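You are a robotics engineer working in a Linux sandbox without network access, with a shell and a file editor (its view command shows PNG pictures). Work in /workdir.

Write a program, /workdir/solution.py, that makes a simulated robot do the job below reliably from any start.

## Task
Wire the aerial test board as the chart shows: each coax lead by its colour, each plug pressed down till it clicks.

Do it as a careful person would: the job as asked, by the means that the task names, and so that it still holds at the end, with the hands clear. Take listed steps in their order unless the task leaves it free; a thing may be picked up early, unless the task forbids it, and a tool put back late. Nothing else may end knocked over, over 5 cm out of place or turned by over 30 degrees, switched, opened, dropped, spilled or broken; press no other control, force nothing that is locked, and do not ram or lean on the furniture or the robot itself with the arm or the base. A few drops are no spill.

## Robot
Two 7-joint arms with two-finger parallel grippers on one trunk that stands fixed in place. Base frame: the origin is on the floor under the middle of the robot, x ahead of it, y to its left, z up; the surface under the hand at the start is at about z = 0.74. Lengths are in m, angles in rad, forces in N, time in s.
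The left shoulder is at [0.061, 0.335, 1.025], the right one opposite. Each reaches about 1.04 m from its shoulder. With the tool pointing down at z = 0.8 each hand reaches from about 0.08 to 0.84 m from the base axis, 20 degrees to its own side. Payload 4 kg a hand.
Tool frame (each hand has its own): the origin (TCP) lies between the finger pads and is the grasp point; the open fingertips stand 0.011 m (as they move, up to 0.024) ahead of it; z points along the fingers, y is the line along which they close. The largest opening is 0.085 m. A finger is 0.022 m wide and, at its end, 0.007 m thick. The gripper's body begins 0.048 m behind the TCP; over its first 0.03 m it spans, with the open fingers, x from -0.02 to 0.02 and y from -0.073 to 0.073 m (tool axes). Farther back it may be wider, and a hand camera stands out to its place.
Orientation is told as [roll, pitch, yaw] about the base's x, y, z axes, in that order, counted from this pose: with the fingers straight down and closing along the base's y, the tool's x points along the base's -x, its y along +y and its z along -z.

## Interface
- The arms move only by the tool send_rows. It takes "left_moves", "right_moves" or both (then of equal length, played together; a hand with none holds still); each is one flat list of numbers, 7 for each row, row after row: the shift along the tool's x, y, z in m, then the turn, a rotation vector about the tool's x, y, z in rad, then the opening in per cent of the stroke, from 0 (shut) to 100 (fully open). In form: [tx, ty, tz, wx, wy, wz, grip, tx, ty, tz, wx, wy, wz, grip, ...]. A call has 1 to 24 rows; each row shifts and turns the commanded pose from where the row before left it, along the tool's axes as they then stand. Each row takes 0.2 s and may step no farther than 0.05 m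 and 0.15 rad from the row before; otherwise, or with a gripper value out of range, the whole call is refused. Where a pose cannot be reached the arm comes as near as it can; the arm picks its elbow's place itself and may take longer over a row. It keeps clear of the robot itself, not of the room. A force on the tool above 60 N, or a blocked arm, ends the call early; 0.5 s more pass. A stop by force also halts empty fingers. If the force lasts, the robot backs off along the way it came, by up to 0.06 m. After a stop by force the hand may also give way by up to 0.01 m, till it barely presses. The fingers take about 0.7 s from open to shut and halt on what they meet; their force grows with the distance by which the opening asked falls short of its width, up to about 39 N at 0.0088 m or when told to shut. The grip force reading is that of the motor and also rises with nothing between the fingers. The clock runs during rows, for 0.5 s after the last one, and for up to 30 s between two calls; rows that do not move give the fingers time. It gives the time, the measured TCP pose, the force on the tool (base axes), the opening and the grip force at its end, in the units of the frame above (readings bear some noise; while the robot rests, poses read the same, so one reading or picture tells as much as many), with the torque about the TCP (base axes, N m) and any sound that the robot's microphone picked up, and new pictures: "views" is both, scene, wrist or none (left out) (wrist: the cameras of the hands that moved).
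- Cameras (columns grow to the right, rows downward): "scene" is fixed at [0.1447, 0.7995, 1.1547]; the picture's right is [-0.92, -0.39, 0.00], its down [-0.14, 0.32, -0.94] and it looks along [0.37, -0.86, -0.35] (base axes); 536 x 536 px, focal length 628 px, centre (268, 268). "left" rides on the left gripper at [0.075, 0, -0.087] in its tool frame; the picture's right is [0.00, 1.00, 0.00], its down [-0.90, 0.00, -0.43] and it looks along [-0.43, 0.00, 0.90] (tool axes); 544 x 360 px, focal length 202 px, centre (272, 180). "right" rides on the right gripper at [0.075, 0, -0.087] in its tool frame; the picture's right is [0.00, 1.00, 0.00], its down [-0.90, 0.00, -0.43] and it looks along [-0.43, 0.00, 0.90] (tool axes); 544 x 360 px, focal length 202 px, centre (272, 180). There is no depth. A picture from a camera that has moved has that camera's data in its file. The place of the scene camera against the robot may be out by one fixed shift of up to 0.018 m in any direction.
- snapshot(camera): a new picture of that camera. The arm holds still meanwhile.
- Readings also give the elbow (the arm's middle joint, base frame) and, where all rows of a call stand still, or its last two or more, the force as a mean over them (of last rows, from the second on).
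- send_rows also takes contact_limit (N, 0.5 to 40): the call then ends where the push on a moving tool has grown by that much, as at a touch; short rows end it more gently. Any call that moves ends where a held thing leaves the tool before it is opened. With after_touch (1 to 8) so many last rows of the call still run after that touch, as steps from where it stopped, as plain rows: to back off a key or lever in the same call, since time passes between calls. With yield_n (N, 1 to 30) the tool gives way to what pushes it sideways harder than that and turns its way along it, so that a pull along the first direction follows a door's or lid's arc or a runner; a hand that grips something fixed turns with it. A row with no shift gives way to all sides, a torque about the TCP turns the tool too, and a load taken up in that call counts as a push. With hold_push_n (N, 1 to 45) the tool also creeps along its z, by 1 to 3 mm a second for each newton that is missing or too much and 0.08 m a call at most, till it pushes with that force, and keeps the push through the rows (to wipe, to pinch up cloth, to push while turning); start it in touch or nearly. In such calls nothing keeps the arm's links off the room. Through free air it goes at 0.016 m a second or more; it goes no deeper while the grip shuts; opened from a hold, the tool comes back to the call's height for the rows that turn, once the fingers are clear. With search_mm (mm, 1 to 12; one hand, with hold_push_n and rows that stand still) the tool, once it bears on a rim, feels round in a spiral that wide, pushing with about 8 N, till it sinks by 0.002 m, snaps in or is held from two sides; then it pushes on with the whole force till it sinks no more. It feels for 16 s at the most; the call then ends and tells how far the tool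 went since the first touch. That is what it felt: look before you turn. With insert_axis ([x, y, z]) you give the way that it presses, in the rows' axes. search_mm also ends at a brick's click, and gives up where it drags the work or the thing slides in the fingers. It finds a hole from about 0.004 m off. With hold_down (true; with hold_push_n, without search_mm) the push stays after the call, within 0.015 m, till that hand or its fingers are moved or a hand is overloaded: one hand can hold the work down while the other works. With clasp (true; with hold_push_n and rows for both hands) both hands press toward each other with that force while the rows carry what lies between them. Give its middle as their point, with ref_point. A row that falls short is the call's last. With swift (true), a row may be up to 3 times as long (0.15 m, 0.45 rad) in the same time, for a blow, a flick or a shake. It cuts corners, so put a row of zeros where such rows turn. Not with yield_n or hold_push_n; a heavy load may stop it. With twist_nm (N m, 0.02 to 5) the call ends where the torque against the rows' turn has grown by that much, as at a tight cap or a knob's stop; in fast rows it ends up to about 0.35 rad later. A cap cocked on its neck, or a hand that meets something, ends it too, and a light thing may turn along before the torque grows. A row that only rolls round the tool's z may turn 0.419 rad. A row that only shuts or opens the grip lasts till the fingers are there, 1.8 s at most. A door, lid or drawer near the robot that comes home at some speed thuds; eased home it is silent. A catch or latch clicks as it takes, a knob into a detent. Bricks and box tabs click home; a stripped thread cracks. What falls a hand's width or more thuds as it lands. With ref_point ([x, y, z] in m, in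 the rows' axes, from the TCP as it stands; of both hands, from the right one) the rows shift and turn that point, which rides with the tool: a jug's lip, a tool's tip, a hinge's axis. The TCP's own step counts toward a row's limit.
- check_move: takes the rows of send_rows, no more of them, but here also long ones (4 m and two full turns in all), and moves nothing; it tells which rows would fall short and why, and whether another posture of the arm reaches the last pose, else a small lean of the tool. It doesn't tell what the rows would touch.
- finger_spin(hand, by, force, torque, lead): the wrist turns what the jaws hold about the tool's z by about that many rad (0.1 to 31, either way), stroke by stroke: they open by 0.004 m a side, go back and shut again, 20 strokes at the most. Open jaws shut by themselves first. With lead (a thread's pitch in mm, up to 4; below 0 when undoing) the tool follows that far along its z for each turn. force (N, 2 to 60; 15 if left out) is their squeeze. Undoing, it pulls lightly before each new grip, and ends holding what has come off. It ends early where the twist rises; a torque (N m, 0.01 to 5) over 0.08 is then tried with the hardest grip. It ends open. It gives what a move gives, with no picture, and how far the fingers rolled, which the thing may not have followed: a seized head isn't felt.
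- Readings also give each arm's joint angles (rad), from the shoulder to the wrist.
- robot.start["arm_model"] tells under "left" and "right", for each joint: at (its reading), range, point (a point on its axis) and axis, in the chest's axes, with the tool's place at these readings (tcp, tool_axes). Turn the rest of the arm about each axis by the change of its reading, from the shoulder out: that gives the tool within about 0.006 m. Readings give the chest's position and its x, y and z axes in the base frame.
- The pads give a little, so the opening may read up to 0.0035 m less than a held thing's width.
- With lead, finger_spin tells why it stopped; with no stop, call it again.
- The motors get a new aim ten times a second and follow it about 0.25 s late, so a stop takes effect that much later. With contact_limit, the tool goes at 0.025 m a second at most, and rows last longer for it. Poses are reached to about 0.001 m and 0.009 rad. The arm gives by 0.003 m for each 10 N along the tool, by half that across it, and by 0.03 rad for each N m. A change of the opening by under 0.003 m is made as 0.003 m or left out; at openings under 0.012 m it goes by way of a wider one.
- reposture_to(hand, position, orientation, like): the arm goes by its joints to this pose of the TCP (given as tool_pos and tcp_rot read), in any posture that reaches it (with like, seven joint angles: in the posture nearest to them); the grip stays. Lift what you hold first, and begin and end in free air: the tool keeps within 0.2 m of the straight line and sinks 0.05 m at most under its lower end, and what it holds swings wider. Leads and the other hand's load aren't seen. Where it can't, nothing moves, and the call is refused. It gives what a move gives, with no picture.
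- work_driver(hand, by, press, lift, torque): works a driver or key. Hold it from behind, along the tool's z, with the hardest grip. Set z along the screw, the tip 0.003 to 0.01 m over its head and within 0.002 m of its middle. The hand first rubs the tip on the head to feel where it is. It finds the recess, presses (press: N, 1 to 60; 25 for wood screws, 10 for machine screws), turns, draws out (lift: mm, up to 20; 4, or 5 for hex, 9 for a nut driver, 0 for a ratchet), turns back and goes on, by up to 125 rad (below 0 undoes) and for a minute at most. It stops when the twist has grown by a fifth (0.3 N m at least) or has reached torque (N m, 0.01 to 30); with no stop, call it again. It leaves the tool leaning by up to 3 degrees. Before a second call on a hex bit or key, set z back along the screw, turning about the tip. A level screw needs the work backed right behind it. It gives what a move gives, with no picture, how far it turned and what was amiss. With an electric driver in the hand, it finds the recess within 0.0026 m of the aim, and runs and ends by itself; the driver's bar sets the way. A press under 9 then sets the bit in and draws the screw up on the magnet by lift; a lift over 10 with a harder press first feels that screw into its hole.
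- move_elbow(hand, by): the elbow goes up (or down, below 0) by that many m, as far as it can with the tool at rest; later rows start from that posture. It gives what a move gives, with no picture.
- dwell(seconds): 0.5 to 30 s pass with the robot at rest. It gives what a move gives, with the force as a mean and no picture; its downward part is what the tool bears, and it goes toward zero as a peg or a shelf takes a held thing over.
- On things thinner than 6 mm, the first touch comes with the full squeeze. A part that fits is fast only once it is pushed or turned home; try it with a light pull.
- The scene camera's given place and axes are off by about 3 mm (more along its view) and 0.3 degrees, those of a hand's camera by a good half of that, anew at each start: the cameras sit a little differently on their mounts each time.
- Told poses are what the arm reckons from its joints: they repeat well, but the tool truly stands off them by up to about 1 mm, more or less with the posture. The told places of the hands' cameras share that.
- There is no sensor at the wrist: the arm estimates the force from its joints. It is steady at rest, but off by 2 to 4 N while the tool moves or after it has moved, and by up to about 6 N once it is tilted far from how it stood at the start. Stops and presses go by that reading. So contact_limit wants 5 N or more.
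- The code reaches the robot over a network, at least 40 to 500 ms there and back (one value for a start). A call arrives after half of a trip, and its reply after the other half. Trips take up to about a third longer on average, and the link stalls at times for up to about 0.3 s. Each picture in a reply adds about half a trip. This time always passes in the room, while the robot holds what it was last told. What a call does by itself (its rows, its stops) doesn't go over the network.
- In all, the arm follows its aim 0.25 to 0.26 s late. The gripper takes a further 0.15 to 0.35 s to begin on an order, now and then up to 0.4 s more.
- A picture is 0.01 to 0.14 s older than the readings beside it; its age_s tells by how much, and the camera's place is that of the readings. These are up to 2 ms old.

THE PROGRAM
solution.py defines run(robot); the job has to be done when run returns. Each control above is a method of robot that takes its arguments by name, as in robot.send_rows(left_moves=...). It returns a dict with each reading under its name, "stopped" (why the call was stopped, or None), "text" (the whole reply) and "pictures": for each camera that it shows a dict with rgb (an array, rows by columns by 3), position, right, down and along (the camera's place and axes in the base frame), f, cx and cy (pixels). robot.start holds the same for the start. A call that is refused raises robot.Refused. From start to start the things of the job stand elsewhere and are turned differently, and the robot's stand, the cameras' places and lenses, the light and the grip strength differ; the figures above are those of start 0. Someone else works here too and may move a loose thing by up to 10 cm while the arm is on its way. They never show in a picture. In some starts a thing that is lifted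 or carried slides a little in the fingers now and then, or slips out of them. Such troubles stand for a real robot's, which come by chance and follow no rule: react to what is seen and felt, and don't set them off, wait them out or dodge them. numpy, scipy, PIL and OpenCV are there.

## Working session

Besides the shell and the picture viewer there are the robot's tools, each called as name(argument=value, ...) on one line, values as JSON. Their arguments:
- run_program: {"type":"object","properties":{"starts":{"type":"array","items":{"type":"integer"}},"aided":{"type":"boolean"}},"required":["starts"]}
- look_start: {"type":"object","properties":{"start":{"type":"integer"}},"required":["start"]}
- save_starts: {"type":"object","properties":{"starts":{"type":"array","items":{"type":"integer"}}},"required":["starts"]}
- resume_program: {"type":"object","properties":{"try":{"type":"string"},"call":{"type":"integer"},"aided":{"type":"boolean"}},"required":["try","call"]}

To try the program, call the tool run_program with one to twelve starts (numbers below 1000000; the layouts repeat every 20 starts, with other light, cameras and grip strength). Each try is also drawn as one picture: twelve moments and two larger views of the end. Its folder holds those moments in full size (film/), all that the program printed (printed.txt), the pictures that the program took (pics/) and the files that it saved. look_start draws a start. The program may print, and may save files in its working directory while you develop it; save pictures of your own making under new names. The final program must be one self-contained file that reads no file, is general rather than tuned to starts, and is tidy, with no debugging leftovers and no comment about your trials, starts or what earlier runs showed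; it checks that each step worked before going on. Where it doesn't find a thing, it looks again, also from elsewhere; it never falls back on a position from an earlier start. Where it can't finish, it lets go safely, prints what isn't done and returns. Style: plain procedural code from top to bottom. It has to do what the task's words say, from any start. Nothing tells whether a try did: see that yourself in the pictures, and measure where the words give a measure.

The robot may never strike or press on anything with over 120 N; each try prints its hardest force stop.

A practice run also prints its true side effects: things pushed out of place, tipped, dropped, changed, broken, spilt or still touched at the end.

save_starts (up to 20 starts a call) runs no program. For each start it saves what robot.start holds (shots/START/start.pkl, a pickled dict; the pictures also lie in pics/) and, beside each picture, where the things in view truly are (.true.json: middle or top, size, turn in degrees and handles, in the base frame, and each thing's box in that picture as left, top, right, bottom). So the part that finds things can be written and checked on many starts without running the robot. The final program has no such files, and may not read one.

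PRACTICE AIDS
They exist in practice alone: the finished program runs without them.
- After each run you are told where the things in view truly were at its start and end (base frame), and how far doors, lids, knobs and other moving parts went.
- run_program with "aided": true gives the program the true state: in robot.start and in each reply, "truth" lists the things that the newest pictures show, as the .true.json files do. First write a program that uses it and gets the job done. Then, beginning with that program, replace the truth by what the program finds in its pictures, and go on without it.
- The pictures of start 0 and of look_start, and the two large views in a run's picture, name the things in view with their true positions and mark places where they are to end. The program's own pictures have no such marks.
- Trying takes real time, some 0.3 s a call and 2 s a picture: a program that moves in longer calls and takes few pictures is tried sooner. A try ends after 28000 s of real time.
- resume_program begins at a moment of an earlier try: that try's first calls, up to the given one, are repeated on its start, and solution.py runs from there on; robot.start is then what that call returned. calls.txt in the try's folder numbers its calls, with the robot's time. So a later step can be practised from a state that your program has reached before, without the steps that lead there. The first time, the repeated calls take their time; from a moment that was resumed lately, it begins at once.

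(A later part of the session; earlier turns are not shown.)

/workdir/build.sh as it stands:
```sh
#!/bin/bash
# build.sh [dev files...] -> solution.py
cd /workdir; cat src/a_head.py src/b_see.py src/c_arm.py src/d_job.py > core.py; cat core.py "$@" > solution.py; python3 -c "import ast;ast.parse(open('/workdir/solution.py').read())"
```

```bash
cd /workdir && sed -n 371,740p src/d_job.py; cat dev.py; cat x1.py
```

```text
    plan.plug = plug
    if -plug.axis[2] < np.sin(STEEP):
        plan.side += wrap(grasp_yaws(plug)[0] - plan.side)


def make_room(job, plan, grasp):
    """Straddle the cord behind a plug and open the fingers, to push aside what lies against it."""
    behind = shifted(grasp, 0.029 * heading(plan.side))
    if clearance(job, plan.hand, carried(np.vstack([HAND_BALLS, finger_balls(0.06)]), *pose_of(behind))) > 0:
        move(job, plan.hand, shifted(grasp, 0.03 * UP), plan.gap)
        move(job, plan.hand, shifted(behind, 0.02 * UP), 0.014, still=3)
        move(job, plan.hand, behind, 0.014, contact_limit=8)
        set_fingers(job, plan.hand, 0.06, 5)
        move(job, plan.hand, shifted(behind, 0.03 * UP), 0.06)


def shoved_plug(job, colour, plan):
    """The plug as it lies now, if the hand has come down on its cord and so pushed it on, and flatter; else None."""
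    view, plug = snapshot(job, plan.hand), plan.plug
    fits = [plug_place(view, colour, plug.middle - ahead * heading(plan.side), plug.axis, 0.012) for ahead in (0, 0.024)]
    seen, score = max(fits, key=lambda fit: fit[1])
    axis = plug_axis(bearing(plug.axis), -0.6 * np.arcsin(plug.axis[2]))
    middle = at_height(view, project(view, seen), plug.middle[2] + PLUG_MIDDLE * (plug.axis[2] - axis[2]))
    if score > 0.5 and np.linalg.norm(project(view, seen) - project(view, plug.middle)) > 9:
        return SimpleNamespace(middle=middle, axis=axis, score=score, socket=None)
    return None


def reach_plug(job, colour, plan):
    """From over the plug, bring the fingers down on both sides of it."""
    move(job, plan.hand, grasp_stance(plan.plug, plan.lean, plan.side, HOVER - 0.01), plan.gap, still=2)
    for away in (0.02, 0.012, 0.012, 0.012):
        grasp = grasp_stance(plan.plug, plan.lean, plan.side)
        move(job, plan.hand, grasp_stance(plan.plug, plan.lean, plan.side, away), plan.gap)
        down = move(job, plan.hand, grasp, plan.gap, contact_limit=10)
        shoved = plan.plug.socket is None and -plan.plug.axis[2] < np.sin(STEEP) and shoved_plug(job, colour, plan)
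        if not shoved:
            break
        move(job, plan.hand, shifted(grasp, 0.012 * UP), plan.gap)
        plan.plug = shoved
    if shoved or not down:
        if not shoved and plan.plug.socket is None:
            make_room(job, plan, grasp)
        raise RuntimeError("the fingers did not get round the plug")


def pick_up(job, plan):
    """Grip the plug between the fingers and lift it a little: off the table, or out of its socket."""
    hand, source = plan.hand, plan.plug.socket
    set_fingers(job, hand, 0, 6)
    if not holds_plug(job, hand):
        raise RuntimeError("the plug was not gripped cleanly")
    pops = job.pops
    move(job, hand, shifted(grasp_stance(plan.plug, plan.lean, plan.side), 0.04 * UP), 0, step=0.008)
    if source and (job.pops > pops or holds_plug(job, hand)):
        job.seated.discard(source)
        job.home.discard(source)
    check_grip(job, hand)


def slide_in_hand(job, colour, plan):
    """How far the held plug has slid toward its tip, as far as the hand's camera can tell."""
    check_grip(job, plan.hand)
    view, (position, axes) = snapshot(job, plan.hand), measured_pose(job, plan.hand)
    upright = holding(plan.lean, np.zeros(3), np.pi / 2, 0)
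    into_hand = axes @ pose_of(upright)[1].T
    shift, score = plug_shift(view, colour, position + into_hand @ (PLUG_MIDDLE * UP - upright[:3]), into_hand @ -UP)
    if score < 0.2:
        return 0
    if not -0.013 < shift < 0.012:
        raise RuntimeError("the plug does not sit rightly in the fingers")
    return shift


def push_down(job, hand, depth, force):
    """Go straight down, slowly, till the push has grown by this force.  Returns the hand's height."""
    move(job, hand, shifted(aimed_stance(job, hand), -depth * UP), 0, step=0.0015, contact_limit=force)
    job.aims[hand] = measured_pose(job, hand)
    return job.aims[hand][0][2]


def lean_down(job, hand, shifts, gap, **options):
    """Make these shifts while the hand bears straight down.  Returns the hand's height."""
    axes = job.aims[hand][1]
    rows = [[*(shift @ axes), 0, 0, 0, 100 * gap / STROKE] for shift in shifts]
    take_note(job, hand, job.robot.send_rows(**{hand + "_moves": np.ravel(rows).tolist()}, insert_axis=(-UP @ axes).tolist(), **options), None)
    job.aims[hand] = measured_pose(job, hand)
    return job.aims[hand][0][2]


def place_hand(job, hand, stance):
    """Go to a stance close by, wherever the last push has left the hand."""
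    if not swing(job, hand, pose_of(stance), joints(job, hand)):
        move(job, hand, stance, job.reply[hand + "_finger_gap"] * (not holds_plug(job, hand)))


def at_neck(job, name, lean, yaw):
    """The stance with the fingers' lowest edge at the neck of a plug that stands unclicked in a socket."""
    pitch = lean - np.pi / 2
    return np.r_[socket_top(job, name) + NECK_HEIGHT * UP - tool_axes(0, pitch, yaw) @ (FINGER_CORNER * [-1, 1, 1]), pitch, yaw]


def height_in_socket(job, hand, colour, name):
    """How far over its seat the hand's camera sees a plug in a socket, or None."""
    shift, score = plug_shift(snapshot(job, hand), colour, seated_middle(job, name) + CATCH * UP, -UP)
    return CATCH - shift if score > 0.45 else None


def push_by_neck(job, hand, name, neck, ahead):
    """Bear on the shoulder of a plug that has stuck askew, leaning so far ahead, and sway it till it stands straight and clicks."""
    clicks = job.clicks
    place_hand(job, hand, shifted(neck, ahead * heading(neck[4])))
    if set_fingers(job, hand, 0, 6) < 0.012:
        height = lean_down(job, hand, np.zeros((5, 3)), 0, hold_push_n=23)
        for sway in np.copysign(1, ahead) * np.array(SWAYS):
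            for _ in range(8):
                way = neck[:3] + turned(UP, neck[4]) @ np.r_[sway, 0] - job.aims[hand][0]
                way[2] = 0
                if (job.clicks > clicks or height < neck[2] - 0.013 or np.linalg.norm(way) < 0.001
                        or job.reply[hand + "_ft_force"] @ unit(way) < -9):
                    break
                height = lean_down(job, hand, np.outer([0.001, 0.001, 0], unit(way)), 0, hold_push_n=23)
        lean_down(job, hand, np.zeros((2, 3)), 0.012, hold_push_n=6)
    if job.clicks > clicks:
        job.home.add(name)


def push_by_barrel(job, hand, stance):
    """Push a held plug that has entered its socket.  The arm gives way forward under the push, so the hand leans back."""
    clicks = job.clicks
    for ahead in PUSH_OFFSETS:
        height = job.aims[hand][0][2]
        if job.clicks == clicks and height > stance[2] - 0.014:
            place_hand(job, hand, np.r_[(stance[:3] + ahead * heading(stance[4]))[:2], height, stance[3:]])
            push_down(job, hand, height - stance[2] + 0.028, 25)


def press_home(job, colour, plan):
    """Put the held plug into its socket, by feel if need be, and push till it clicks."""
    hand, clicks = plan.hand, job.clicks
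    for width in (3, 5, 8):
        place_hand(job, hand, shifted(plan.goal, 0.018 * UP))
        rim = shifted(plan.goal, slide_in_hand(job, colour, plan) * UP)
        move(job, hand, shifted(rim, 0.005 * UP), 0, step=0.005, contact_limit=8)
        if push_down(job, hand, 0.018, 8) > rim[2] - 0.0035 and holds_plug(job, hand):
            lean_down(job, hand, np.zeros((5, 3)), 0, hold_push_n=9, search_mm=width)
        check_grip(job, hand)
        found = job.aims[hand][0] - rim[:3]
        if found[2] < -0.002 and np.linalg.norm(found[:2]) < 0.008 and job.clicks == clicks:
            push_by_barrel(job, hand, shifted(rim, found * [0.4, 0.4, 0]))
            if job.clicks == clicks and found[2] < -0.0035 and np.linalg.norm(found[:2]) < 0.0035:
                if (height_in_socket(job, hand, colour, plan.socket) or 0) < CATCH + 0.003:
                    break
        if job.clicks > clicks:
            break
        move(job, hand, shifted(aimed_stance(job, hand), 0.02 * UP), 0, step=0.008)
    else:
        raise RuntimeError("the plug did not go into its socket")
    job.seated.add(plan.socket)
    if job.clicks > clicks:
        job.home.add(plan.socket)
    else:
        ahead = np.clip((job.aims[hand][0] - plan.goal[:3]) @ heading(plan.goal[4]) + 0.0015, -0.004, 0.005)
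        set_fingers(job, hand, 0.023, 5)
        push_by_neck(job, hand, plan.socket, at_neck(job, plan.socket, plan.lean, plan.goal[4]), ahead)


def press_again(job, colour, name, chance):
    """Look closely at a plug that stands in its socket unclicked, and push it down."""
    costs = [(cost + chance(), hand, lean, yaw) for hand in HANDS for lean in LEANS for yaw, cost in
             zip(YAWS, seat_costs(without(job, name), hand, lean, name))]
    for cost, hand, lean, yaw in sorted(costs)[:20]:
        neck = at_neck(job, name, lean, yaw)
        postures = route_postures(job, hand, route([drawn_back(neck, HOVER), neck]), False)
        if np.isfinite(cost) and postures is not None:
            break
    else:
        raise RuntimeError(f"no hand reaches the plug in {name}")
    take_turn(job, hand)
    travel(job, hand, drawn_back(neck, HOVER), postures[0])
    try:
        move(job, hand, drawn_back(neck, HOVER - 0.01), 0.032, still=2)
        move(job, hand, neck, 0.032, contact_limit=8)
        seen = height_in_socket(job, hand, colour, name)
        if seen is None or seen > 2.5 * CATCH:
            job.seated.remove(name)
        else:
            push_by_neck(job, hand, name, neck, 0.001)
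    finally:
        let_go(job, hand, 0.032)
    if name not in job.home:
        raise RuntimeError(f"the plug in {name} did not click")


def put_down(job, plan):
    """Lay a held plug on the table again: a first plug on the landing place, a second where it lay."""
    here, corners = aimed_stance(job, plan.hand), carry_corners(job, plan)
    nearest = np.argmin([np.linalg.norm(corner[:3] - here[:3]) for corner in corners])
    here[4] = corners[nearest][4] + wrap(here[4] - corners[nearest][4])
    way = corners[nearest::-1]
    if plan.landing is not None:
        way = [corners[nearest], corners[-2], holding(plan.lean, plan.landing + (0.04 + PLUG_RADIUS) * UP, 0, corners[-1][4])]
    follow(job, plan.hand, [here] + way)
    move(job, plan.hand, shifted(way[-1], -0.038 * UP), 0, contact_limit=8)


def carry_out(job, colour, plan):
    """Go to the planned plug, grip it, bring it to its goal and leave it there."""
    take_turn(job, plan.hand)
    travel(job, plan.hand, high_over(plan), plan.posture)
    if plan.plug.socket is None:
        job.hints[colour] = [np.r_[plan.plug.middle[:2], TABLE]]
        sight_plug(job, colour, plan)
    try:
        reach_plug(job, colour, plan)
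        pick_up(job, plan)
        job.bends.pop(colour, None)
        follow(job, plan.hand, carry_corners(job, plan))
        if plan.landing is not None:
            if plan.plug.socket is None:
                job.bends[colour] = plan.goal[4] + plan.bend
            job.landed[colour].append(plan.landing)
            job.hints[colour] = [np.r_[(0.6 * plan.landing + 0.4 * plan.goal[:3])[:2], TABLE]]
        if plan.socket:
            press_home(job, colour, plan)
        else:
            move(job, plan.hand, shifted(plan.goal, 0.002 * UP), 0, contact_limit=8)
    except RuntimeError:
        if holds_plug(job, plan.hand):
            put_down(job, plan)
        job.hints[colour] = [np.r_[job.aims[plan.hand][0][:2], TABLE]] + job.hints[colour]
        raise
    finally:
        let_go(job, plan.hand, plan.gap)


def seat_again(job, colour, name, clutter, chance):
    """Draw the plug out of a socket and seat it afresh; a loose second plug is set down anew on the way.

    That needs the way in which the cord bends.  Where it is not known, the lead is laid out on the table instead."""
    plug = SimpleNamespace(middle=seated_middle(job, name) + CATCH * (name not in job.home) * UP, axis=-UP, score=1.0, socket=name)
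    known = colour in job.bends or job.seated.issuperset(job.wiring[colour])
    for goals in (socket_goals, table_goals) if known else (table_goals, socket_goals):
        plan = choose_plan(without(job, name), colour, [plug], goals(without(job, name), colour, clutter, chance), clutter, chance)
        if plan:
            return carry_out(job, colour, plan)
    raise RuntimeError(f"no hand can take the plug in {name}")


def advance_lead(job, colour, stuck, chance):
    """Seat one more plug of a lead.  If there is no way to, or if that has failed again and again, lay the lead anew."""
    anchors = [name for name in job.wiring[colour] if name in job.seated]
    for name in set(anchors) - job.home:
        return seat_again(job, colour, name, {}, chance) if stuck else press_again(job, colour, name, chance)
    plugs, clutter = survey(job, colour, 4 if anchors else 10)
    plan = plugs and not stuck and choose_plan(job, colour, plugs, socket_goals(job, colour, clutter, chance), clutter, chance)
    if not plan and anchors:
        return seat_again(job, colour, anchors[0], clutter, chance)
    if not plugs:
        raise RuntimeError("no loose plug was found")
    plan = plan or choose_plan(job, colour, plugs, table_goals(job, colour, clutter, chance), clutter, chance)
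    if not plan:
        raise RuntimeError("no hand can take a plug")
    carry_out(job, colour, plan)


def apparent_heights(job):
    """How far over their seats the plugs are seen, from both sides and from above.  Plugs that are gone are left out."""
    views, heights = [], {}
    for side in (1, -1, 0):
        for u, pitch in ((-0.13, -0.55), (-0.11, -0.4), (-0.09, -0.2)) if side else ((-0.03, 0),):
            eye = to_base(job.board, (u, 0.16 * side, 0.19 if side else 0.36))
            try:
                views.append((side, look(job, HANDS[side < 0], eye, pitch, job.board[2] - 0.5 * side)))
                break
            except RuntimeError:
                continue
    for colour, ends in job.wiring.items():
        for name in job.seated.intersection(ends):
            fits = [(side, *plug_shift(view, colour, seated_middle(job, name), -UP)) for side, view in views]
            if any(score > 0.45 for _, _, score in fits) or all(socket_pixel(view, socket_top(job, name)) is None for _, view in views):
                heights[name] = np.mean([-shift for side, shift, score in fits if side and score > 0.6] or CATCH / 2)
    return heights


def take_stock(job):
    """Each click is a plug gone home and each pop one come out.  After a pop, look which plug it was."""
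    if len(job.home) > job.clicks - job.pops:
        heights = apparent_heights(job)
        job.seated, job.home = set(heights), job.home.intersection(heights)
        while len(job.home) > max(0, job.clicks - job.pops):
            job.doubted.append(max(job.home, key=lambda name: heights[name] - CATCH * job.doubted.count(name)))
            job.home.remove(job.doubted[-1])
    if len(job.seated) == job.clicks - job.pops:
        job.home = set(job.seated)


def unwired(job, colour):
    return [name for name in job.wiring[colour] if name not in job.home]


def wire_lead(job, colour, dice):
    failures = 0
    for attempt in range(9):
        take_stock(job)
        if not unwired(job, colour):
            return
        try:
            advance_lead(job, colour, failures % 3 == 2, lambda: 0.7 * max(0, attempt - 1) * dice.random())
            failures = 0
        except (RuntimeError, ValueError) as trouble:
            print(f"{colour} lead: {trouble}")
            failures += 1


def lead_order(job):
    """From right to left, first the leads to the back row, then those that arch over them along the front row."""
    places = {colour: np.array([SOCKETS[name] for name in ends]) for colour, ends in job.wiring.items()}
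    return sorted(places, key=lambda colour: (-places[colour][:, 0].max(), places[colour][:, 1].min()))


def wire_board(job):
    dice = np.random.default_rng(0)
    for _ in range(4):
        for colour in lead_order(job):
            wire_lead(job, colour, dice)
        clear_hands(job)
        take_stock(job)
        if len(job.home) == len(SOCKETS):
            return


def clear_hands(job):
    for hand in HANDS:
        try:
            rest(job, hand)
        except RuntimeError as trouble:
            print(trouble)


def run(robot):
    job = SimpleNamespace(robot=robot, reply=robot.start, clicks=0, pops=0, seated=set(), home=set(), doubted=[],
                          wiring={}, hints={}, bends={}, landed={colour: [] for colour in HUES},
                          arms={hand: arm_model(robot.start, hand) for hand in HANDS},
                          mounts={hand: np.zeros(6) for hand in HANDS},
                          board=np.array([0.45, 0.0, 0.0]), chart=np.array([0.65, 0.0, 0.0]))
    job.aims = {hand: measured_pose(job, hand) for hand in HANDS}
    job.idle = {hand: arm_balls(job.arms[hand], joints(job, hand)[None])[0] for hand in HANDS}
    try:
        views = find_board(job)
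        read_chart(job)
        job.hints = {colour: plug_spots(job, views, colour) for colour in HUES}
        wire_board(job)
    except RuntimeError as trouble:
        print(f"stopped: {trouble}")
    clear_hands(job)
    missing = [f"{colour} to {name}" for colour in job.wiring for name in unwired(job, colour)]
    if missing or not job.wiring:
        print("not done:", ", ".join(missing) or "no lead is wired")
    else:
        print("done: all leads are wired as the chart shows, and every plug has clicked")


# ================================================================ DEV HOOKS
import time as _time, pickle as _pickle, traceback as _tb
np.set_printoptions(precision=4, suppress=True, linewidth=200)
_LOG = open('log.txt', 'w')
_S = SimpleNamespace(t=0, n=0, pic=0, job=None, plan=None, truth=[], t0=_time.time(), colour=None)
WATCH = False
def log(*a): print(f'[{_S.t:6.1f} #{_S.n}]', *a, file=_LOG, flush=True)
def _tp(colour):
    return [(np.array(t['centre']), t['yaw'] - 90, 90 - t['tilt']) for t in _S.truth if t['name'] == colour + ' coax plug']
def _fmt(p): return f'{p.middle} yaw {np.degrees(np.arctan2(p.axis[1], p.axis[0])):.0f} dip {-np.degrees(np.arcsin(p.axis[2])):.0f} score {p.score:.2f}'
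def _err(p, colour):
    T = _tp(colour)
    if not T: return ''
    c, y, d = min(T, key=lambda t: np.linalg.norm(t[0] - p.middle))
    return f' ERR {np.round((p.middle - c) * 1000, 1)} dyaw {np.degrees(wrap(np.arctan2(p.axis[1], p.axis[0]) - np.radians(y))):.0f} truedip {d}'
class _Proxy:
    def __init__(s, robot): s._r = robot; s.start = robot.start; s.Refused = robot.Refused
    def __getattr__(s, name):
        def call(**k):
            try: r = getattr(s._r, name)(**k)
            except s.Refused as e: log('REFUSED', name, e); raise
            _S.n += 1; _S.t = r.get('time_s', _S.t)
            if r.get('pictures'):
                _S.truth = r.get('truth', []); _S.pic += 1
            extra = [l for l in r['text'].split('\n') if l and not l.startswith(('left_', 'right_', 'chest', 'time_s')) and 'joints allow' not in l]
            h = k.get('hand') or ('left' if 'left_moves' in k else 'right')
            if name == 'snapshot': log('   snap', k['camera'], 'pic', _S.pic, [l for l in extra if 'heard' in l])
            else:
                dq = np.abs(np.array(r[h + '_joint angles']) - k['like']).max() if 'like' in k else 0
                log('  ', name[:4], h[0], r[h + '_tool_pos'], np.degrees(r[h + '_tcp_rot']).round(), 'F', r[h + '_ft_force'], 'gap', r[h + '_finger_gap'], 'G', r[h + '_grasp_force'], f'dq{dq:.2f}' if dq > .2 else '', ' | '.join(extra)[:400], 'Q', np.round(r[h + '_joint angles'], 2))
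            return r
        return call
def _wrapf(name, before=None, after=None):
    f = globals()[name]
    def g(*a, **k):
        if before: before(*a, **k)
        r = f(*a, **k)
        if after: after(r, *a, **k)
        return r
    globals()[name] = g
def _inhand(job, hand, cam):
    cam and listen(job, job.robot.snapshot(camera=cam)); p, R = measured_pose(job, hand); plan = _S.plan
    st = grasp_stance(plan.plug, plan.lean, plan.side); want = (plan.plug.middle - st[:3]) @ pose_of(st)[1]
    for c, y, d in _tp(_S.colour):
        if np.linalg.norm(c - p) < 0.04: log('INHAND off', np.round(((c - p) @ R - want) * 1000, 1), 'dip', d, 'want %.0f' % np.degrees(plan.lean - tool_angles(R)[1]))
        else: log('OTHER', c, 'rel', (c - p) @ turned(UP, tool_angles(R)[2]), 'yaw', y, 'dip', d)
def _a_board(r, job): _S.job = job; log('BOARD', job.board, job.mounts)
_wrapf('find_board', after=_a_board)
_wrapf('fit_board', after=lambda r, *a: log('fit_board', r[0], r[2]))
_wrapf('match_chart', after=lambda r, *a: log('match_chart', r, [t for t in _S.truth if 'chart' in t['name']]))
_wrapf('find_plugs', after=lambda r, job, v, c: [log('FOUND', c, _fmt(p) + _err(p, c)) for p in r] or log('FOUND none', c, _tp(c)))
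def _b_seat(job, colour, *a):
    _S.colour = colour; _pickle.dump(({k: v for k, v in vars(job).items() if k != 'robot'}, _S.n), open(f'state_{_S.n}.pkl', 'wb')); log('=== SEAT', colour, 'real %.0f' % (_time.time() - _S.t0))
_wrapf('advance_lead', before=_b_seat)
def _a_plan(p, job, *a):
    _S.plan = p
    if not p: return log('PLAN NONE')
    log('PLAN', p.hand, p.socket, 'tilt', p.tilt, 'cost %.1f lean %.0f gyaw %.0f yaw %.0f gap %.3f' % (p.cost, *np.degrees([p.lean, p.side, p.goal[4]]), p.gap), 'land', p.landing if p.landing is None else p.landing[:2], 'plug', p.plug.middle, 'sense', p.sense, 'bend %.0f' % np.degrees(wrap(p.bend)), 'top', socket_top(job, p.socket)[:2] if p.socket else '')
_wrapf('choose_plan', after=_a_plan)
_wrapf('seat_again', before=lambda job, c, n, *a: log('AGAIN', c, n))
_wrapf('sight_plug', after=lambda r, job, c, plan: log('SIGHT', _fmt(plan.plug) + _err(plan.plug, c)))
def _a_pick(r, job, plan):
    if WATCH: _inhand(job, plan.hand, plan.hand)
_wrapf('pick_up', after=_a_pick)
def _a_swing(r, job, hand, *a):
    if WATCH > 1 and holds_plug(job, hand): _inhand(job, hand, 'scene')
_wrapf('swing', after=_a_swing)
def _a_slide(r, job, c, plan): log('SLIDE %.1f' % (r * 1000)); _inhand(job, plan.hand, None)
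_wrapf('slide_in_hand', after=_a_slide)
_wrapf('plug_shift', after=lambda r, v, c, m, a: log('shift', _S.colour, m, np.round(r, 4)))
_wrapf('lean_down', before=lambda *a, **k: 'search_mm' in k and log('FEEL_', k))
_wrapf('push_by_neck', before=lambda *a: log('ROCK_', a[2]))
_wrapf('press_again', before=lambda job, c, n, *a: log('REPRESS', n))
_wrapf('height_in_socket', after=lambda r, job, h, c, n: log('HEIGHT', r, 'true', [np.round(p[0] - seated_middle(job, n), 4) for p in _tp(c) if np.linalg.norm(p[0] - seated_middle(job, n)) < .03]))
_wrapf('press_home', after=lambda r, job, c, plan: log('PRESSED off', np.round((measured_pose(job, plan.hand)[0] - plan.goal[:3]) * 1000 + [0, 0, 10], 1), 'UNCLICKED' if plan.socket not in job.home else ''))
_wrapf('apparent_heights', after=lambda r, job: log('CHECKED', len(r), {k: round(float(v) * 1000, 1) for k, v in r.items() if v > .0015}))
_wrapf('make_room', before=lambda *a: log('MAKEROOM'))
_print = print
def print(*a, **k):
    if not k: log('PRINT', *a)
    _print(*a, **k)
_run = run
RESUME = None
def _resume(robot):
    state, _S.n = _pickle.load(open(RESUME, 'rb')); job = SimpleNamespace(robot=robot, **state); _S.job = job
    job.home = getattr(job, 'home', None) or job.seated - set(getattr(job, 'raised', ())); job.doubted = []; job.pops = job.clicks - len(job.home); job.bends = {k: v for k, v in job.bends.items() if k in HUES}; wire_board(job); [rest(job, h) for h in HANDS]; print('left', [unwired(job, c) for c in job.wiring])
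def run(robot):
    try: (_resume if RESUME else _run)(_Proxy(robot))
    except Exception: log(_tb.format_exc()); raise
    finally: log('END real %.0f' % (_time.time() - _S.t0))
_wrapf('shoved_plug', after=lambda r, job, c, plan: log('SHOVED' if r else 'STILL', _fmt(r or plan.plug) + _err(r or plan.plug, c), 'by', r and np.round((r.middle - plan.plug.middle) @ turned(UP, plan.side) * 1000)))
_wrapf('plug_place', after=lambda r, v, c, m, a, s: s > .005 and log('place', np.round((r[0] - m) * 1000, 1), '%.2f' % r[1]))
WATCH = 1
_S.bad = 0
MAXBAD = 12
def _count(*a):
    _S.bad += 1
    if _S.bad > MAXBAD: log('GIVE UP'); raise SystemExit
_wrapf('seat_again', before=_count)
_p2 = print
def print(*a, **k):
    _p2(*a, **k)
    if not k: _count()
```

```bash
cd /workdir && cp -r src src_035 && ./build.sh dev.py x1.py && echo ok
```

```text
ok
```

run_program(starts=[57,58,59,60,61,62,64,67,71,72,73,75], aided=true)

```text
start 57: the program ran to its end; ended at 860 s after 471 calls; force stops 0; side effects: none; picture: runs/036_start57/film.png
truly, at the start (base frame, m): yellow coax lead middle [0.533, 0.3, 0.743]; yellow coax plug middle [0.434, 0.279, 0.747], turned -65.0 degrees; yellow coax plug middle [0.452, 0.239, 0.747], turned -65.0 degrees; green coax lead middle [0.519, 0.135, 0.743]; green coax plug middle [0.435, 0.188, 0.747], turned -116.0 degrees; green coax plug middle [0.415, 0.148, 0.747], turned -116.0 degrees; red coax lead middle [0.398, 0.305, 0.743]; red coax plug middle [0.299, 0.278, 0.747], turned -61.0 degrees; red coax plug middle [0.32, 0.239, 0.747], turned -62.0 degrees; blue coax lead middle [0.491, -0.415, 0.743]; blue coax plug middle [0.388, -0.416, 0.747], turned -71.0 degrees; blue coax plug middle [0.402, -0.457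, 0.747], turned -72.0 degrees; purple coax lead middle [0.573, -0.358, 0.743]; purple coax plug middle [0.474, -0.336, 0.747], turned -90.0 degrees; purple coax plug middle [0.474, -0.38, 0.747], turned -90.0 degrees; wiring chart middle [0.782, -0.067, 0.873], turned -81.0 degrees
truly, at the end (base frame, m): yellow coax lead middle [0.492, -0.027, 0.873]; yellow coax plug middle [0.421, -0.04, 0.791], turned -113.0 degrees; yellow coax plug middle [0.55, 0.045, 0.812], turned -77.0 degrees; green coax lead middle [0.439, -0.015, 0.868]; green coax plug middle [0.42, -0.086, 0.79], turned -134.0 degrees; green coax plug middle [0.42, 0.064, 0.798], turned -92.0 degrees; red coax lead middle [0.449, -0.063, 0.867]; red coax plug middle [0.42, -0.143, 0.794], turned -123.0 degrees; red coax plug middle [0.42, 0.018, 0.798], turned -76.0 degrees; blue coax lead middle [0.492, -0.151, 0.878]; blue coax plug middle [0.42, -0.189, 0.794], turned -134.0 degrees; blue coax plug middle [0.55, -0.092, 0.812], turned 145.0 degrees; purple coax lead middle [0.496, -0.21, 0.872]; purple coax plug middle [0.42, -0.235, 0.794], turned -148.0 degrees; purple coax plug middle [0.55, -0.143, 0.812], turned -114.0 degrees
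blue lead: the plug does not sit rightly in the fingers
done: all leads are wired as the chart shows, and every plug has clicked

start 58: the program ran to its end; ended at 1760 s after 881 calls; force stops 0; side effects: none; picture: runs/036_start58/film.png
truly, at the start (base frame, m): yellow coax lead middle [0.356, 0.222, 0.743]; yellow coax plug middle [0.28, 0.289, 0.747], turned -119.0 degrees; yellow coax plug middle [0.259, 0.25, 0.747], turned -119.0 degrees; green coax lead middle [0.369, 0.131, 0.743]; green coax plug middle [0.286, 0.18, 0.747], turned -120.0 degrees; green coax plug middle [0.265, 0.142, 0.747], turned -120.0 degrees; red coax lead middle [0.448, 0.328, 0.743]; red coax plug middle [0.353, 0.366, 0.747], turned -99.0 degrees; red coax plug middle [0.346, 0.323, 0.747], turned -99.0 degrees; blue coax lead middle [0.532, -0.436, 0.743]; blue coax plug middle [0.44, -0.393, 0.747], turned -103.0 degrees; blue coax plug middle [0.43, -0.436, 0.747], turned -103.0 degrees; purple coax lead middle [0.412, -0.354, 0.743]; purple coax plug middle [0.317, -0.321, 0.747], turned -99.0 degrees; purple coax plug middle [0.31, -0.364, 0.747], turned -99.0 degrees; wiring chart middle [0.733, 0.03, 0.873], turned -85.0 degrees
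truly, at the end (base frame, m): yellow coax lead middle [0.448, -0.032, 0.876]; yellow coax plug middle [0.5, 0.045, 0.812], turned 134.0 degrees; yellow coax plug middle [0.37, -0.04, 0.79], turned -89.0 degrees; green coax lead middle [0.376, -0.03, 0.863]; green coax plug middle [0.37, 0.064, 0.798], turned 138.0 degrees; green coax plug middle [0.37, -0.086, 0.79], turned -58.0 degrees; red coax lead middle [0.397, -0.06, 0.867]; red coax plug middle [0.37, -0.143, 0.794], turned -129.0 degrees; red coax plug middle [0.37, 0.018, 0.798], turned -74.0 degrees; blue coax lead middle [0.43, -0.132, 0.889]; blue coax plug middle [0.37, -0.189, 0.794], turned -135.0 degrees; blue coax plug middle [0.501, -0.094, 0.813], turned 91.0 degrees; purple coax lead middle [0.416, -0.196, 0.831]; purple coax plug middle [0.5, -0.143, 0.812], turned -103.0 degrees; purple coax plug middle [0.37, -0.235, 0.794], turned 67.0 degrees
purple lead: the plug in meter B did not click
purple lead: the plug in meter B did not click
purple lead: no hand can take a plug
purple lead: no hand can take a plug
purple lead: no hand can take a plug
purple lead: no hand can take a plug
blue lead: the plug did not go into its socket
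yellow lead: the fingers did not get round the plug
done: all leads are wired as the chart shows, and every plug has clicked

start 59: the program ran to its end; ended at 837 s after 406 calls; force stops 0; side effects: none; picture: runs/036_start59/film.png
truly, at the start (base frame, m): yellow coax lead middle [0.583, 0.358, 0.743]; yellow coax plug middle [0.482, 0.359, 0.747], turned -78.0 degrees; yellow coax plug middle [0.491, 0.316, 0.747], turned -78.0 degrees; green coax lead middle [0.443, 0.233, 0.743]; green coax plug middle [0.352, 0.276, 0.747], turned -106.0 degrees; green coax plug middle [0.339, 0.234, 0.747], turned -106.0 degrees; red coax lead middle [0.418, 0.411, 0.743]; red coax plug middle [0.316, 0.424, 0.747], turned -85.0 degrees; red coax plug middle [0.32, 0.38, 0.747], turned -85.0 degrees; blue coax lead middle [0.587, -0.266, 0.743]; blue coax plug middle [0.493, -0.307, 0.747], turned -54.0 degrees; blue coax plug middle [0.519, -0.342, 0.747], turned -54.0 degrees; purple coax lead middle [0.47, -0.236, 0.743]; purple coax plug middle [0.372, -0.208, 0.747], turned -93.0 degrees; purple coax plug middle [0.369, -0.252, 0.747], turned -93.0 degrees; wiring chart middle [0.743, -0.073, 0.873], turned -89.0 degrees
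truly, at the end (base frame, m): yellow coax lead middle [0.491, 0.073, 0.877]; yellow coax plug middle [0.42, 0.06, 0.79], turned -80.0 degrees; yellow coax plug middle [0.55, 0.145, 0.812], turned -54.0 degrees; green coax lead middle [0.435, 0.081, 0.881]; green coax plug middle [0.42, 0.164, 0.798], turned 131.0 degrees; green coax plug middle [0.42, 0.014, 0.79], turned -50.0 degrees; red coax lead middle [0.448, 0.038, 0.869]; red coax plug middle [0.421, -0.043, 0.794], turned -115.0 degrees; red coax plug middle [0.42, 0.118, 0.798], turned -66.0 degrees; blue coax lead middle [0.492, -0.056, 0.877]; blue coax plug middle [0.42, -0.089, 0.794], turned -115.0 degrees; blue coax plug middle [0.55, 0.008, 0.812], turned -140.0 degrees; purple coax lead middle [0.469, -0.06, 0.863]; purple coax plug middle [0.42, -0.135, 0.794], turned -133.0 degrees; purple coax plug middle [0.55, -0.043, 0.812], turned 72.0 degrees
done: all leads are wired as the chart shows, and every plug has clicked

start 60: the program ran to its end; ended at 1338 s after 624 calls; force stops 0; side effects: none; picture: runs/036_start60/film.png
truly, at the start (base frame, m): yellow coax lead middle [0.466, 0.192, 0.743]; yellow coax plug middle [0.365, 0.203, 0.747], turned -84.0 degrees; yellow coax plug middle [0.369, 0.16, 0.747], turned -84.0 degrees; green coax lead middle [0.573, 0.23, 0.743]; green coax plug middle [0.477, 0.194, 0.747], turned -57.0 degrees; green coax plug middle [0.502, 0.158, 0.747], turned -57.0 degrees; red coax lead middle [0.609, 0.338, 0.743]; red coax plug middle [0.527, 0.399, 0.747], turned -114.0 degrees; red coax plug middle [0.509, 0.359, 0.747], turned -114.0 degrees; blue coax lead middle [0.526, -0.473, 0.743]; blue coax plug middle [0.427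, -0.446, 0.747], turned -93.0 degrees; blue coax plug middle [0.425, -0.49, 0.747], turned -93.0 degrees; purple coax lead middle [0.454, -0.271, 0.75]; purple coax plug middle [0.354, -0.245, 0.747], turned -65.0 degrees; purple coax plug middle [0.372, -0.285, 0.747], turned -65.0 degrees
truly, at the end (base frame, m): yellow coax lead middle [0.539, -0.024, 0.876]; yellow coax plug middle [0.47, -0.04, 0.79], turned -111.0 degrees; yellow coax plug middle [0.6, 0.045, 0.812], turned -59.0 degrees; green coax lead middle [0.484, -0.012, 0.87]; green coax plug middle [0.469, -0.086, 0.79], turned -116.0 degrees; green coax plug middle [0.47, 0.064, 0.798], turned -77.0 degrees; red coax lead middle [0.498, -0.061, 0.869]; red coax plug middle [0.471, -0.143, 0.794], turned -102.0 degrees; red coax plug middle [0.47, 0.018, 0.798], turned -74.0 degrees; blue coax lead middle [0.545, -0.16, 0.873]; blue coax plug middle [0.47, -0.189, 0.794], turned -133.0 degrees; blue coax plug middle [0.6, -0.093, 0.812], turned -120.0 degrees; purple coax lead middle [0.564, -0.205, 0.851]; purple coax plug middle [0.6, -0.143, 0.812], turned -53.0 degrees; purple coax plug middle [0.47, -0.235, 0.794], turned -40.0 degrees
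purple lead: the plug in meter B did not click
purple lead: the fingers did not get round the plug
purple lead: the plug in splitter OUT 2 did not click
done: all leads are wired as the chart shows, and every plug has clicked

start 61: the program ran to its end; ended at 851 s after 458 calls; force stops 0; side effects: none; picture: runs/036_start61/film.png
truly, at the start (base frame, m): yellow coax lead middle [0.454, 0.316, 0.743]; yellow coax plug middle [0.354, 0.335, 0.747], turned -89.0 degrees; yellow coax plug middle [0.355, 0.292, 0.747], turned -89.0 degrees; green coax lead middle [0.516, 0.19, 0.743]; green coax plug middle [0.44, 0.253, 0.747], turned -124.0 degrees; green coax plug middle [0.415, 0.217, 0.747], turned -124.0 degrees; red coax lead middle [0.479, 0.444, 0.743]; red coax plug middle [0.377, 0.444, 0.747], turned -77.0 degrees; red coax plug middle [0.386, 0.401, 0.747], turned -77.0 degrees; blue coax lead middle [0.387, -0.272, 0.743]; blue coax plug middle [0.289, -0.243, 0.747], turned -95.0 degrees; blue coax plug middle [0.286, -0.286, 0.747], turned -95.0 degrees; purple coax lead middle [0.516, -0.265, 0.743]; purple coax plug middle [0.415, -0.28, 0.747], turned -68.0 degrees; purple coax plug middle [0.432, -0.32, 0.747], turned -70.0 degrees; wiring chart middle [0.736, -0.088, 0.873], turned -94.0 degrees
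truly, at the end (base frame, m): yellow coax lead middle [0.49, 0.022, 0.873]; yellow coax plug middle [0.42, 0.01, 0.79], turned -97.0 degrees; yellow coax plug middle [0.55, 0.095, 0.812], turned -74.0 degrees; green coax lead middle [0.428, 0.035, 0.873]; green coax plug middle [0.419, -0.036, 0.79], turned -84.0 degrees; green coax plug middle [0.42, 0.114, 0.798], turned -75.0 degrees; red coax lead middle [0.448, -0.014, 0.867]; red coax plug middle [0.419, -0.093, 0.794], turned -130.0 degrees; red coax plug middle [0.42, 0.068, 0.798], turned -76.0 degrees; blue coax lead middle [0.496, -0.111, 0.871]; blue coax plug middle [0.42, -0.139, 0.794], turned -133.0 degrees; blue coax plug middle [0.55, -0.042, 0.812], turned -139.0 degrees; purple coax lead middle [0.493, -0.155, 0.873]; purple coax plug middle [0.42, -0.185, 0.794], turned -134.0 degrees; purple coax plug middle [0.55, -0.093, 0.812], turned 171.0 degrees
purple lead: the plug in meter B did not click
done: all leads are wired as the chart shows, and every plug has clicked

start 62: the program ran to its end; ended at 1963 s after 891 calls; force stops 0; side effects: none; picture: runs/036_start62/film.png
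truly, at the start (base frame, m): yellow coax lead middle [0.408, 0.193, 0.743]; yellow coax plug middle [0.308, 0.212, 0.747], turned -88.0 degrees; yellow coax plug middle [0.309, 0.168, 0.747], turned -88.0 degrees; green coax lead middle [0.609, 0.228, 0.743]; green coax plug middle [0.523, 0.264, 0.747], turned -91.0 degrees; green coax plug middle [0.523, 0.22, 0.747], turned -91.0 degrees; red coax lead middle [0.453, 0.438, 0.743]; red coax plug middle [0.351, 0.444, 0.747], turned -80.0 degrees; red coax plug middle [0.359, 0.4, 0.747], turned -80.0 degrees; blue coax lead middle [0.511, -0.38, 0.743]; blue coax plug middle [0.409, -0.385, 0.747], turned -74.0 degrees; blue coax plug middle [0.421, -0.428, 0.747], turned -74.0 degrees; purple coax lead middle [0.445, -0.296, 0.743]; purple coax plug middle [0.355, -0.251, 0.747], turned -104.0 degrees; purple coax plug middle [0.344, -0.293, 0.747], turned -104.0 degrees; wiring chart middle [0.765, 0.059, 0.873], turned -84.0 degrees
truly, at the end (base frame, m): yellow coax lead middle [0.477, 0.053, 0.847]; yellow coax plug middle [0.42, 0.01, 0.79], turned -84.0 degrees; yellow coax plug middle [0.55, 0.095, 0.812], turned -36.0 degrees; green coax lead middle [0.449, 0.042, 0.834]; green coax plug middle [0.42, -0.036, 0.79], turned 146.0 degrees; green coax plug middle [0.42, 0.114, 0.798], turned -91.0 degrees; red coax lead middle [0.403, -0.002, 0.814]; red coax plug middle [0.42, 0.068, 0.798], turned 125.0 degrees; red coax plug middle [0.42, -0.093, 0.794], turned 79.0 degrees; blue coax lead middle [0.487, -0.099, 0.882]; blue coax plug middle [0.42, -0.139, 0.794], turned -133.0 degrees; blue coax plug middle [0.55, -0.043, 0.812], turned -146.0 degrees; purple coax lead middle [0.476, -0.121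, 0.876]; purple coax plug middle [0.42, -0.185, 0.794], turned -134.0 degrees; purple coax plug middle [0.55, -0.093, 0.812], turned 69.0 degrees
red lead: the plug does not sit rightly in the fingers
red lead: the fingers did not get round the plug
green lead: the plug in amplifier IN did not click
green lead: the fingers did not get round the plug
done: all leads are wired as the chart shows, and every plug has clicked

start 64: the program ran to its end; ended at 792 s after 418 calls; force stops 0; side effects: none; picture: runs/036_start64/film.png
truly, at the start (base frame, m): yellow coax lead middle [0.531, 0.175, 0.743]; yellow coax plug middle [0.443, 0.226, 0.747], turned -108.0 degrees; yellow coax plug middle [0.43, 0.185, 0.747], turned -108.0 degrees; green coax lead middle [0.385, 0.144, 0.743]; green coax plug middle [0.282, 0.131, 0.747], turned -62.0 degrees; green coax plug middle [0.302, 0.092, 0.747], turned -62.0 degrees; red coax lead middle [0.353, 0.309, 0.743]; red coax plug middle [0.251, 0.317, 0.747], turned -82.0 degrees; red coax plug middle [0.257, 0.273, 0.747], turned -82.0 degrees; blue coax lead middle [0.545, -0.465, 0.745]; blue coax plug middle [0.451, -0.494, 0.747], turned -61.0 degrees; blue coax plug middle [0.458, -0.52, 0.747], turned -68.0 degrees; purple coax lead middle [0.545, -0.405, 0.745]; purple coax plug middle [0.445, -0.371, 0.747], turned -99.0 degrees; purple coax plug middle [0.448, -0.413, 0.747], turned -101.0 degrees; wiring chart middle [0.748, -0.142, 0.873], turned -96.0 degrees
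truly, at the end (base frame, m): yellow coax lead middle [0.445, -0.081, 0.878]; yellow coax plug middle [0.5, -0.005, 0.812], turned 139.0 degrees; yellow coax plug middle [0.37, -0.09, 0.79], turned -107.0 degrees; green coax lead middle [0.39, -0.061, 0.866]; green coax plug middle [0.37, -0.136, 0.79], turned -123.0 degrees; green coax plug middle [0.37, 0.014, 0.798], turned -89.0 degrees; red coax lead middle [0.393, -0.111, 0.867]; red coax plug middle [0.37, -0.193, 0.794], turned -121.0 degrees; red coax plug middle [0.37, -0.032, 0.798], turned -69.0 degrees; blue coax lead middle [0.451, -0.211, 0.883]; blue coax plug middle [0.37, -0.239, 0.794], turned -151.0 degrees; blue coax plug middle [0.5, -0.142, 0.812], turned 6.0 degrees; purple coax lead middle [0.426, -0.221, 0.88]; purple coax plug middle [0.37, -0.285, 0.794], turned -168.0 degrees; purple coax plug middle [0.5, -0.193, 0.812], turned 69.0 degrees
blue lead: the fingers did not get round the plug
done: all leads are wired as the chart shows, and every plug has clicked

start 67: the program ran to its end; ended at 1684 s after 903 calls; force stops 0; side effects: none; picture: runs/036_start67/film.png
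truly, at the start (base frame, m): yellow coax lead middle [0.706, 0.278, 0.743]; yellow coax plug middle [0.61, 0.313, 0.747], turned -98.0 degrees; yellow coax plug middle [0.604, 0.27, 0.747], turned -98.0 degrees; green coax lead middle [0.557, 0.182, 0.743]; green coax plug middle [0.479, 0.236, 0.747], turned -125.0 degrees; green coax plug middle [0.453, 0.2, 0.747], turned -125.0 degrees; red coax lead middle [0.508, 0.446, 0.743]; red coax plug middle [0.413, 0.407, 0.747], turned -55.0 degrees; red coax plug middle [0.438, 0.371, 0.747], turned -55.0 degrees; blue coax lead middle [0.623, -0.371, 0.743]; blue coax plug middle [0.524, -0.347, 0.747], turned -91.0 degrees; blue coax plug middle [0.523, -0.391, 0.747], turned -91.0 degrees; purple coax lead middle [0.568, -0.317, 0.745]; purple coax plug middle [0.489, -0.264, 0.747], turned -123.0 degrees; purple coax plug middle [0.465, -0.3, 0.747], turned -123.0 degrees; wiring chart middle [0.857, -0.101, 0.873], turned -95.0 degrees
truly, at the end (base frame, m): yellow coax lead middle [0.681, 0.129, 0.885]; yellow coax plug middle [0.65, 0.095, 0.812], turned -74.0 degrees; yellow coax plug middle [0.661, 0.111, 0.816], turned -79.0 degrees; green coax lead middle [0.52, 0.034, 0.874]; green coax plug middle [0.52, -0.036, 0.79], turned -58.0 degrees; green coax plug middle [0.519, 0.114, 0.798], turned -74.0 degrees; red coax lead middle [0.517, -0.023, 0.842]; red coax plug middle [0.52, 0.068, 0.798], turned 137.0 degrees; red coax plug middle [0.519, -0.093, 0.794], turned -57.0 degrees; blue coax lead middle [0.594, -0.107, 0.874]; blue coax plug middle [0.52, -0.139, 0.794], turned -120.0 degrees; blue coax plug middle [0.649, -0.042, 0.812], turned -125.0 degrees; purple coax lead middle [0.612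, -0.164, 0.845]; purple coax plug middle [0.52, -0.185, 0.794], turned -135.0 degrees; purple coax plug middle [0.65, -0.093, 0.812], turned -32.0 degrees
purple lead: the plug did not go into its socket
yellow lead: the plug in earth block IN did not click
yellow lead: the plug was not gripped cleanly
red lead: the plug was not gripped cleanly
red lead: the fingers did not get round the plug
red lead: the plug no longer lies where it was seen
yellow lead: the fingers did not get round the plug

start 71: the program ran to its end; ended at 1252 s after 633 calls; force stops 0; side effects: none; picture: runs/036_start71/film.png
truly, at the start (base frame, m): yellow coax lead middle [0.415, 0.275, 0.749]; yellow coax plug middle [0.323, 0.317, 0.747], turned -102.0 degrees; yellow coax plug middle [0.314, 0.274, 0.747], turned -102.0 degrees; green coax lead middle [0.558, 0.35, 0.743]; green coax plug middle [0.456, 0.353, 0.747], turned -79.0 degrees; green coax plug middle [0.465, 0.31, 0.747], turned -79.0 degrees; red coax lead middle [0.459, 0.419, 0.743]; red coax plug middle [0.357, 0.426, 0.747], turned -81.0 degrees; red coax plug middle [0.364, 0.382, 0.747], turned -81.0 degrees; blue coax lead middle [0.419, -0.232, 0.744]; blue coax plug middle [0.327, -0.21, 0.747], turned -90.0 degrees; blue coax plug middle [0.327, -0.254, 0.747], turned -90.0 degrees; purple coax lead middle [0.586, -0.252, 0.743]; purple coax plug middle [0.507, -0.188, 0.747], turned -117.0 degrees; purple coax plug middle [0.488, -0.227, 0.747], turned -117.0 degrees; wiring chart middle [0.757, 0.171, 0.873], turned -85.0 degrees
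truly, at the end (base frame, m): yellow coax lead middle [0.488, 0.106, 0.843]; yellow coax plug middle [0.419, 0.11, 0.79], turned -59.0 degrees; yellow coax plug middle [0.549, 0.194, 0.812], turned -65.0 degrees; green coax lead middle [0.431, 0.126, 0.818]; green coax plug middle [0.42, 0.064, 0.79], turned -104.0 degrees; green coax plug middle [0.42, 0.213, 0.798], turned -171.0 degrees; red coax lead middle [0.406, 0.083, 0.83]; red coax plug middle [0.42, 0.007, 0.794], turned -129.0 degrees; red coax plug middle [0.42, 0.168, 0.798], turned -59.0 degrees; blue coax lead middle [0.505, 0.008, 0.875]; blue coax plug middle [0.42, -0.039, 0.794], turned -122.0 degrees; blue coax plug middle [0.55, 0.057, 0.812], turned 106.0 degrees; purple coax lead middle [0.501, -0.081, 0.863]; purple coax plug middle [0.55, 0.007, 0.812], turned 128.0 degrees; purple coax plug middle [0.42, -0.085, 0.794], turned -174.0 degrees
purple lead: the plug did not go into its socket
purple lead: the plug did not go into its socket
blue lead: the right arm was stopped: stopped (right hand): the held thing left the tool; the commanded pose is now the measured one
done: all leads are wired as the chart shows, and every plug has clicked

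start 72: the program ran to its end; ended at 867 s after 475 calls; force stops 0; side effects: none; picture: runs/036_start72/film.png
truly, at the start (base frame, m): yellow coax lead middle [0.534, 0.182, 0.743]; yellow coax plug middle [0.435, 0.206, 0.747], turned -91.0 degrees; yellow coax plug middle [0.434, 0.162, 0.747], turned -91.0 degrees; green coax lead middle [0.661, 0.138, 0.743]; green coax plug middle [0.569, 0.18, 0.747], turned -102.0 degrees; green coax plug middle [0.558, 0.137, 0.747], turned -101.0 degrees; red coax lead middle [0.51, 0.324, 0.743]; red coax plug middle [0.408, 0.314, 0.747], turned -71.0 degrees; red coax plug middle [0.422, 0.272, 0.747], turned -71.0 degrees; blue coax lead middle [0.527, -0.39, 0.745]; blue coax plug middle [0.428, -0.408, 0.748], turned -68.0 degrees; blue coax plug middle [0.444, -0.452, 0.747], turned -65.0 degrees; purple coax lead middle [0.492, -0.338, 0.745]; purple coax plug middle [0.417, -0.272, 0.747], turned -119.0 degrees; purple coax plug middle [0.394, -0.307, 0.747], turned -119.0 degrees
truly, at the end (base frame, m): yellow coax lead middle [0.588, -0.021, 0.875]; yellow coax plug middle [0.521, -0.04, 0.79], turned -129.0 degrees; yellow coax plug middle [0.65, 0.045, 0.812], turned -59.0 degrees; green coax lead middle [0.542, -0.012, 0.867]; green coax plug middle [0.519, -0.086, 0.79], turned -113.0 degrees; green coax plug middle [0.52, 0.064, 0.798], turned -96.0 degrees; red coax lead middle [0.547, -0.061, 0.871]; red coax plug middle [0.519, -0.143, 0.794], turned -95.0 degrees; red coax plug middle [0.52, 0.018, 0.799], turned -74.0 degrees; blue coax lead middle [0.597, -0.161, 0.872]; blue coax plug middle [0.52, -0.189, 0.794], turned -128.0 degrees; blue coax plug middle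 [0.65, -0.093, 0.812], turned -141.0 degrees; purple coax lead middle [0.595, -0.205, 0.872]; purple coax plug middle [0.52, -0.235, 0.794], turned -128.0 degrees; purple coax plug middle [0.65, -0.143, 0.812], turned 136.0 degrees
purple lead: the plug in meter B did not click
done: all leads are wired as the chart shows, and every plug has clicked

start 73: the program ran to its end; ended at 1267 s after 664 calls; force stops 0; side effects: none; picture: runs/036_start73/film.png
truly, at the start (base frame, m): yellow coax lead middle [0.399, 0.247, 0.743]; yellow coax plug middle [0.304, 0.283, 0.747], turned -98.0 degrees; yellow coax plug middle [0.297, 0.24, 0.747], turned -98.0 degrees; green coax lead middle [0.371, 0.166, 0.744]; green coax plug middle [0.292, 0.152, 0.747], turned -97.0 degrees; green coax plug middle [0.287, 0.108, 0.747], turned -97.0 degrees; red coax lead middle [0.487, 0.288, 0.744]; red coax plug middle [0.385, 0.296, 0.747], turned -82.0 degrees; red coax plug middle [0.391, 0.252, 0.748], turned -81.0 degrees; blue coax lead middle [0.645, -0.402, 0.743]; blue coax plug middle [0.553, -0.352, 0.747], turned -104.0 degrees; blue coax plug middle [0.541, -0.423, 0.747], turned -91.0 degrees; purple coax lead middle [0.52, -0.343, 0.743]; purple coax plug middle [0.451, -0.268, 0.747], turned -125.0 degrees; purple coax plug middle [0.426, -0.304, 0.747], turned -125.0 degrees; wiring chart middle [0.773, -0.084, 0.873], turned -81.0 degrees
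truly, at the end (base frame, m): yellow coax lead middle [0.492, 0.023, 0.872]; yellow coax plug middle [0.42, 0.011, 0.79], turned -100.0 degrees; yellow coax plug middle [0.55, 0.095, 0.812], turned -74.0 degrees; green coax lead middle [0.444, 0.035, 0.859]; green coax plug middle [0.419, -0.036, 0.79], turned -104.0 degrees; green coax plug middle [0.42, 0.113, 0.798], turned -79.0 degrees; red coax lead middle [0.449, -0.013, 0.867]; red coax plug middle [0.42, -0.093, 0.794], turned -131.0 degrees; red coax plug middle [0.42, 0.068, 0.798], turned -75.0 degrees; blue coax lead middle [0.483, -0.097, 0.885]; blue coax plug middle [0.42, -0.139, 0.794], turned -136.0 degrees; blue coax plug middle [0.55, -0.042, 0.812], turned -143.0 degrees; purple coax lead middle [0.476, -0.116, 0.882]; purple coax plug middle [0.42, -0.185, 0.794], turned -43.0 degrees; purple coax plug middle [0.55, -0.092, 0.812], turned 61.0 degrees
purple lead: the plug in meter B did not click
purple lead: the fingers did not get round the plug
purple lead: the plug slipped out of the fingers
purple lead: the plug slipped out of the fingers
green lead: the fingers did not get round the plug
done: all leads are wired as the chart shows, and every plug has clicked

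start 75: the program ran to its end; ended at 32 s after 15 calls; force stops 0; side effects: none; picture: runs/036_start75/film.png
truly, at the start (base frame, m): yellow coax lead middle [0.387, 0.226, 0.743]; yellow coax plug middle [0.295, 0.268, 0.747], turned -102.0 degrees; yellow coax plug middle [0.285, 0.225, 0.747], turned -102.0 degrees; green coax lead middle [0.512, 0.206, 0.743]; green coax plug middle [0.411, 0.23, 0.747], turned -89.0 degrees; green coax plug middle [0.415, 0.165, 0.747], turned -79.0 degrees; red coax lead middle [0.446, 0.416, 0.743]; red coax plug middle [0.345, 0.428, 0.747], turned -84.0 degrees; red coax plug middle [0.349, 0.385, 0.747], turned -84.0 degrees; blue coax lead middle [0.507, -0.463, 0.743]; blue coax plug middle [0.429, -0.397, 0.747], turned -118.0 degrees; blue coax plug middle [0.409, -0.436, 0.747], turned -118.0 degrees; purple coax lead middle [0.528, -0.322, 0.743]; purple coax plug middle [0.431, -0.29, 0.747], turned -96.0 degrees; purple coax plug middle [0.427, -0.334, 0.747], turned -96.0 degrees; wiring chart middle [0.719, -0.116, 0.873], turned -87.0 degrees
truly, at the end (base frame, m): yellow coax lead middle [0.387, 0.226, 0.743]; yellow coax plug middle [0.295, 0.268, 0.747], turned -102.0 degrees; yellow coax plug middle [0.285, 0.225, 0.747], turned -102.0 degrees; green coax lead middle [0.512, 0.206, 0.743]; green coax plug middle [0.411, 0.23, 0.747], turned -89.0 degrees; green coax plug middle [0.415, 0.165, 0.747], turned -79.0 degrees; red coax lead middle [0.446, 0.416, 0.743]; red coax plug middle [0.345, 0.428, 0.747], turned -84.0 degrees; red coax plug middle [0.349, 0.385, 0.747], turned -84.0 degrees; blue coax lead middle [0.507, -0.463, 0.743]; blue coax plug middle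 [0.429, -0.397, 0.747], turned -118.0 degrees; blue coax plug middle [0.409, -0.436, 0.747], turned -118.0 degrees; purple coax lead middle [0.528, -0.322, 0.743]; purple coax plug middle [0.431, -0.29, 0.747], turned -96.0 degrees; purple coax plug middle [0.427, -0.334, 0.747], turned -96.0 degrees
stopped: the sockets were not found
not done: no lead is wired
```

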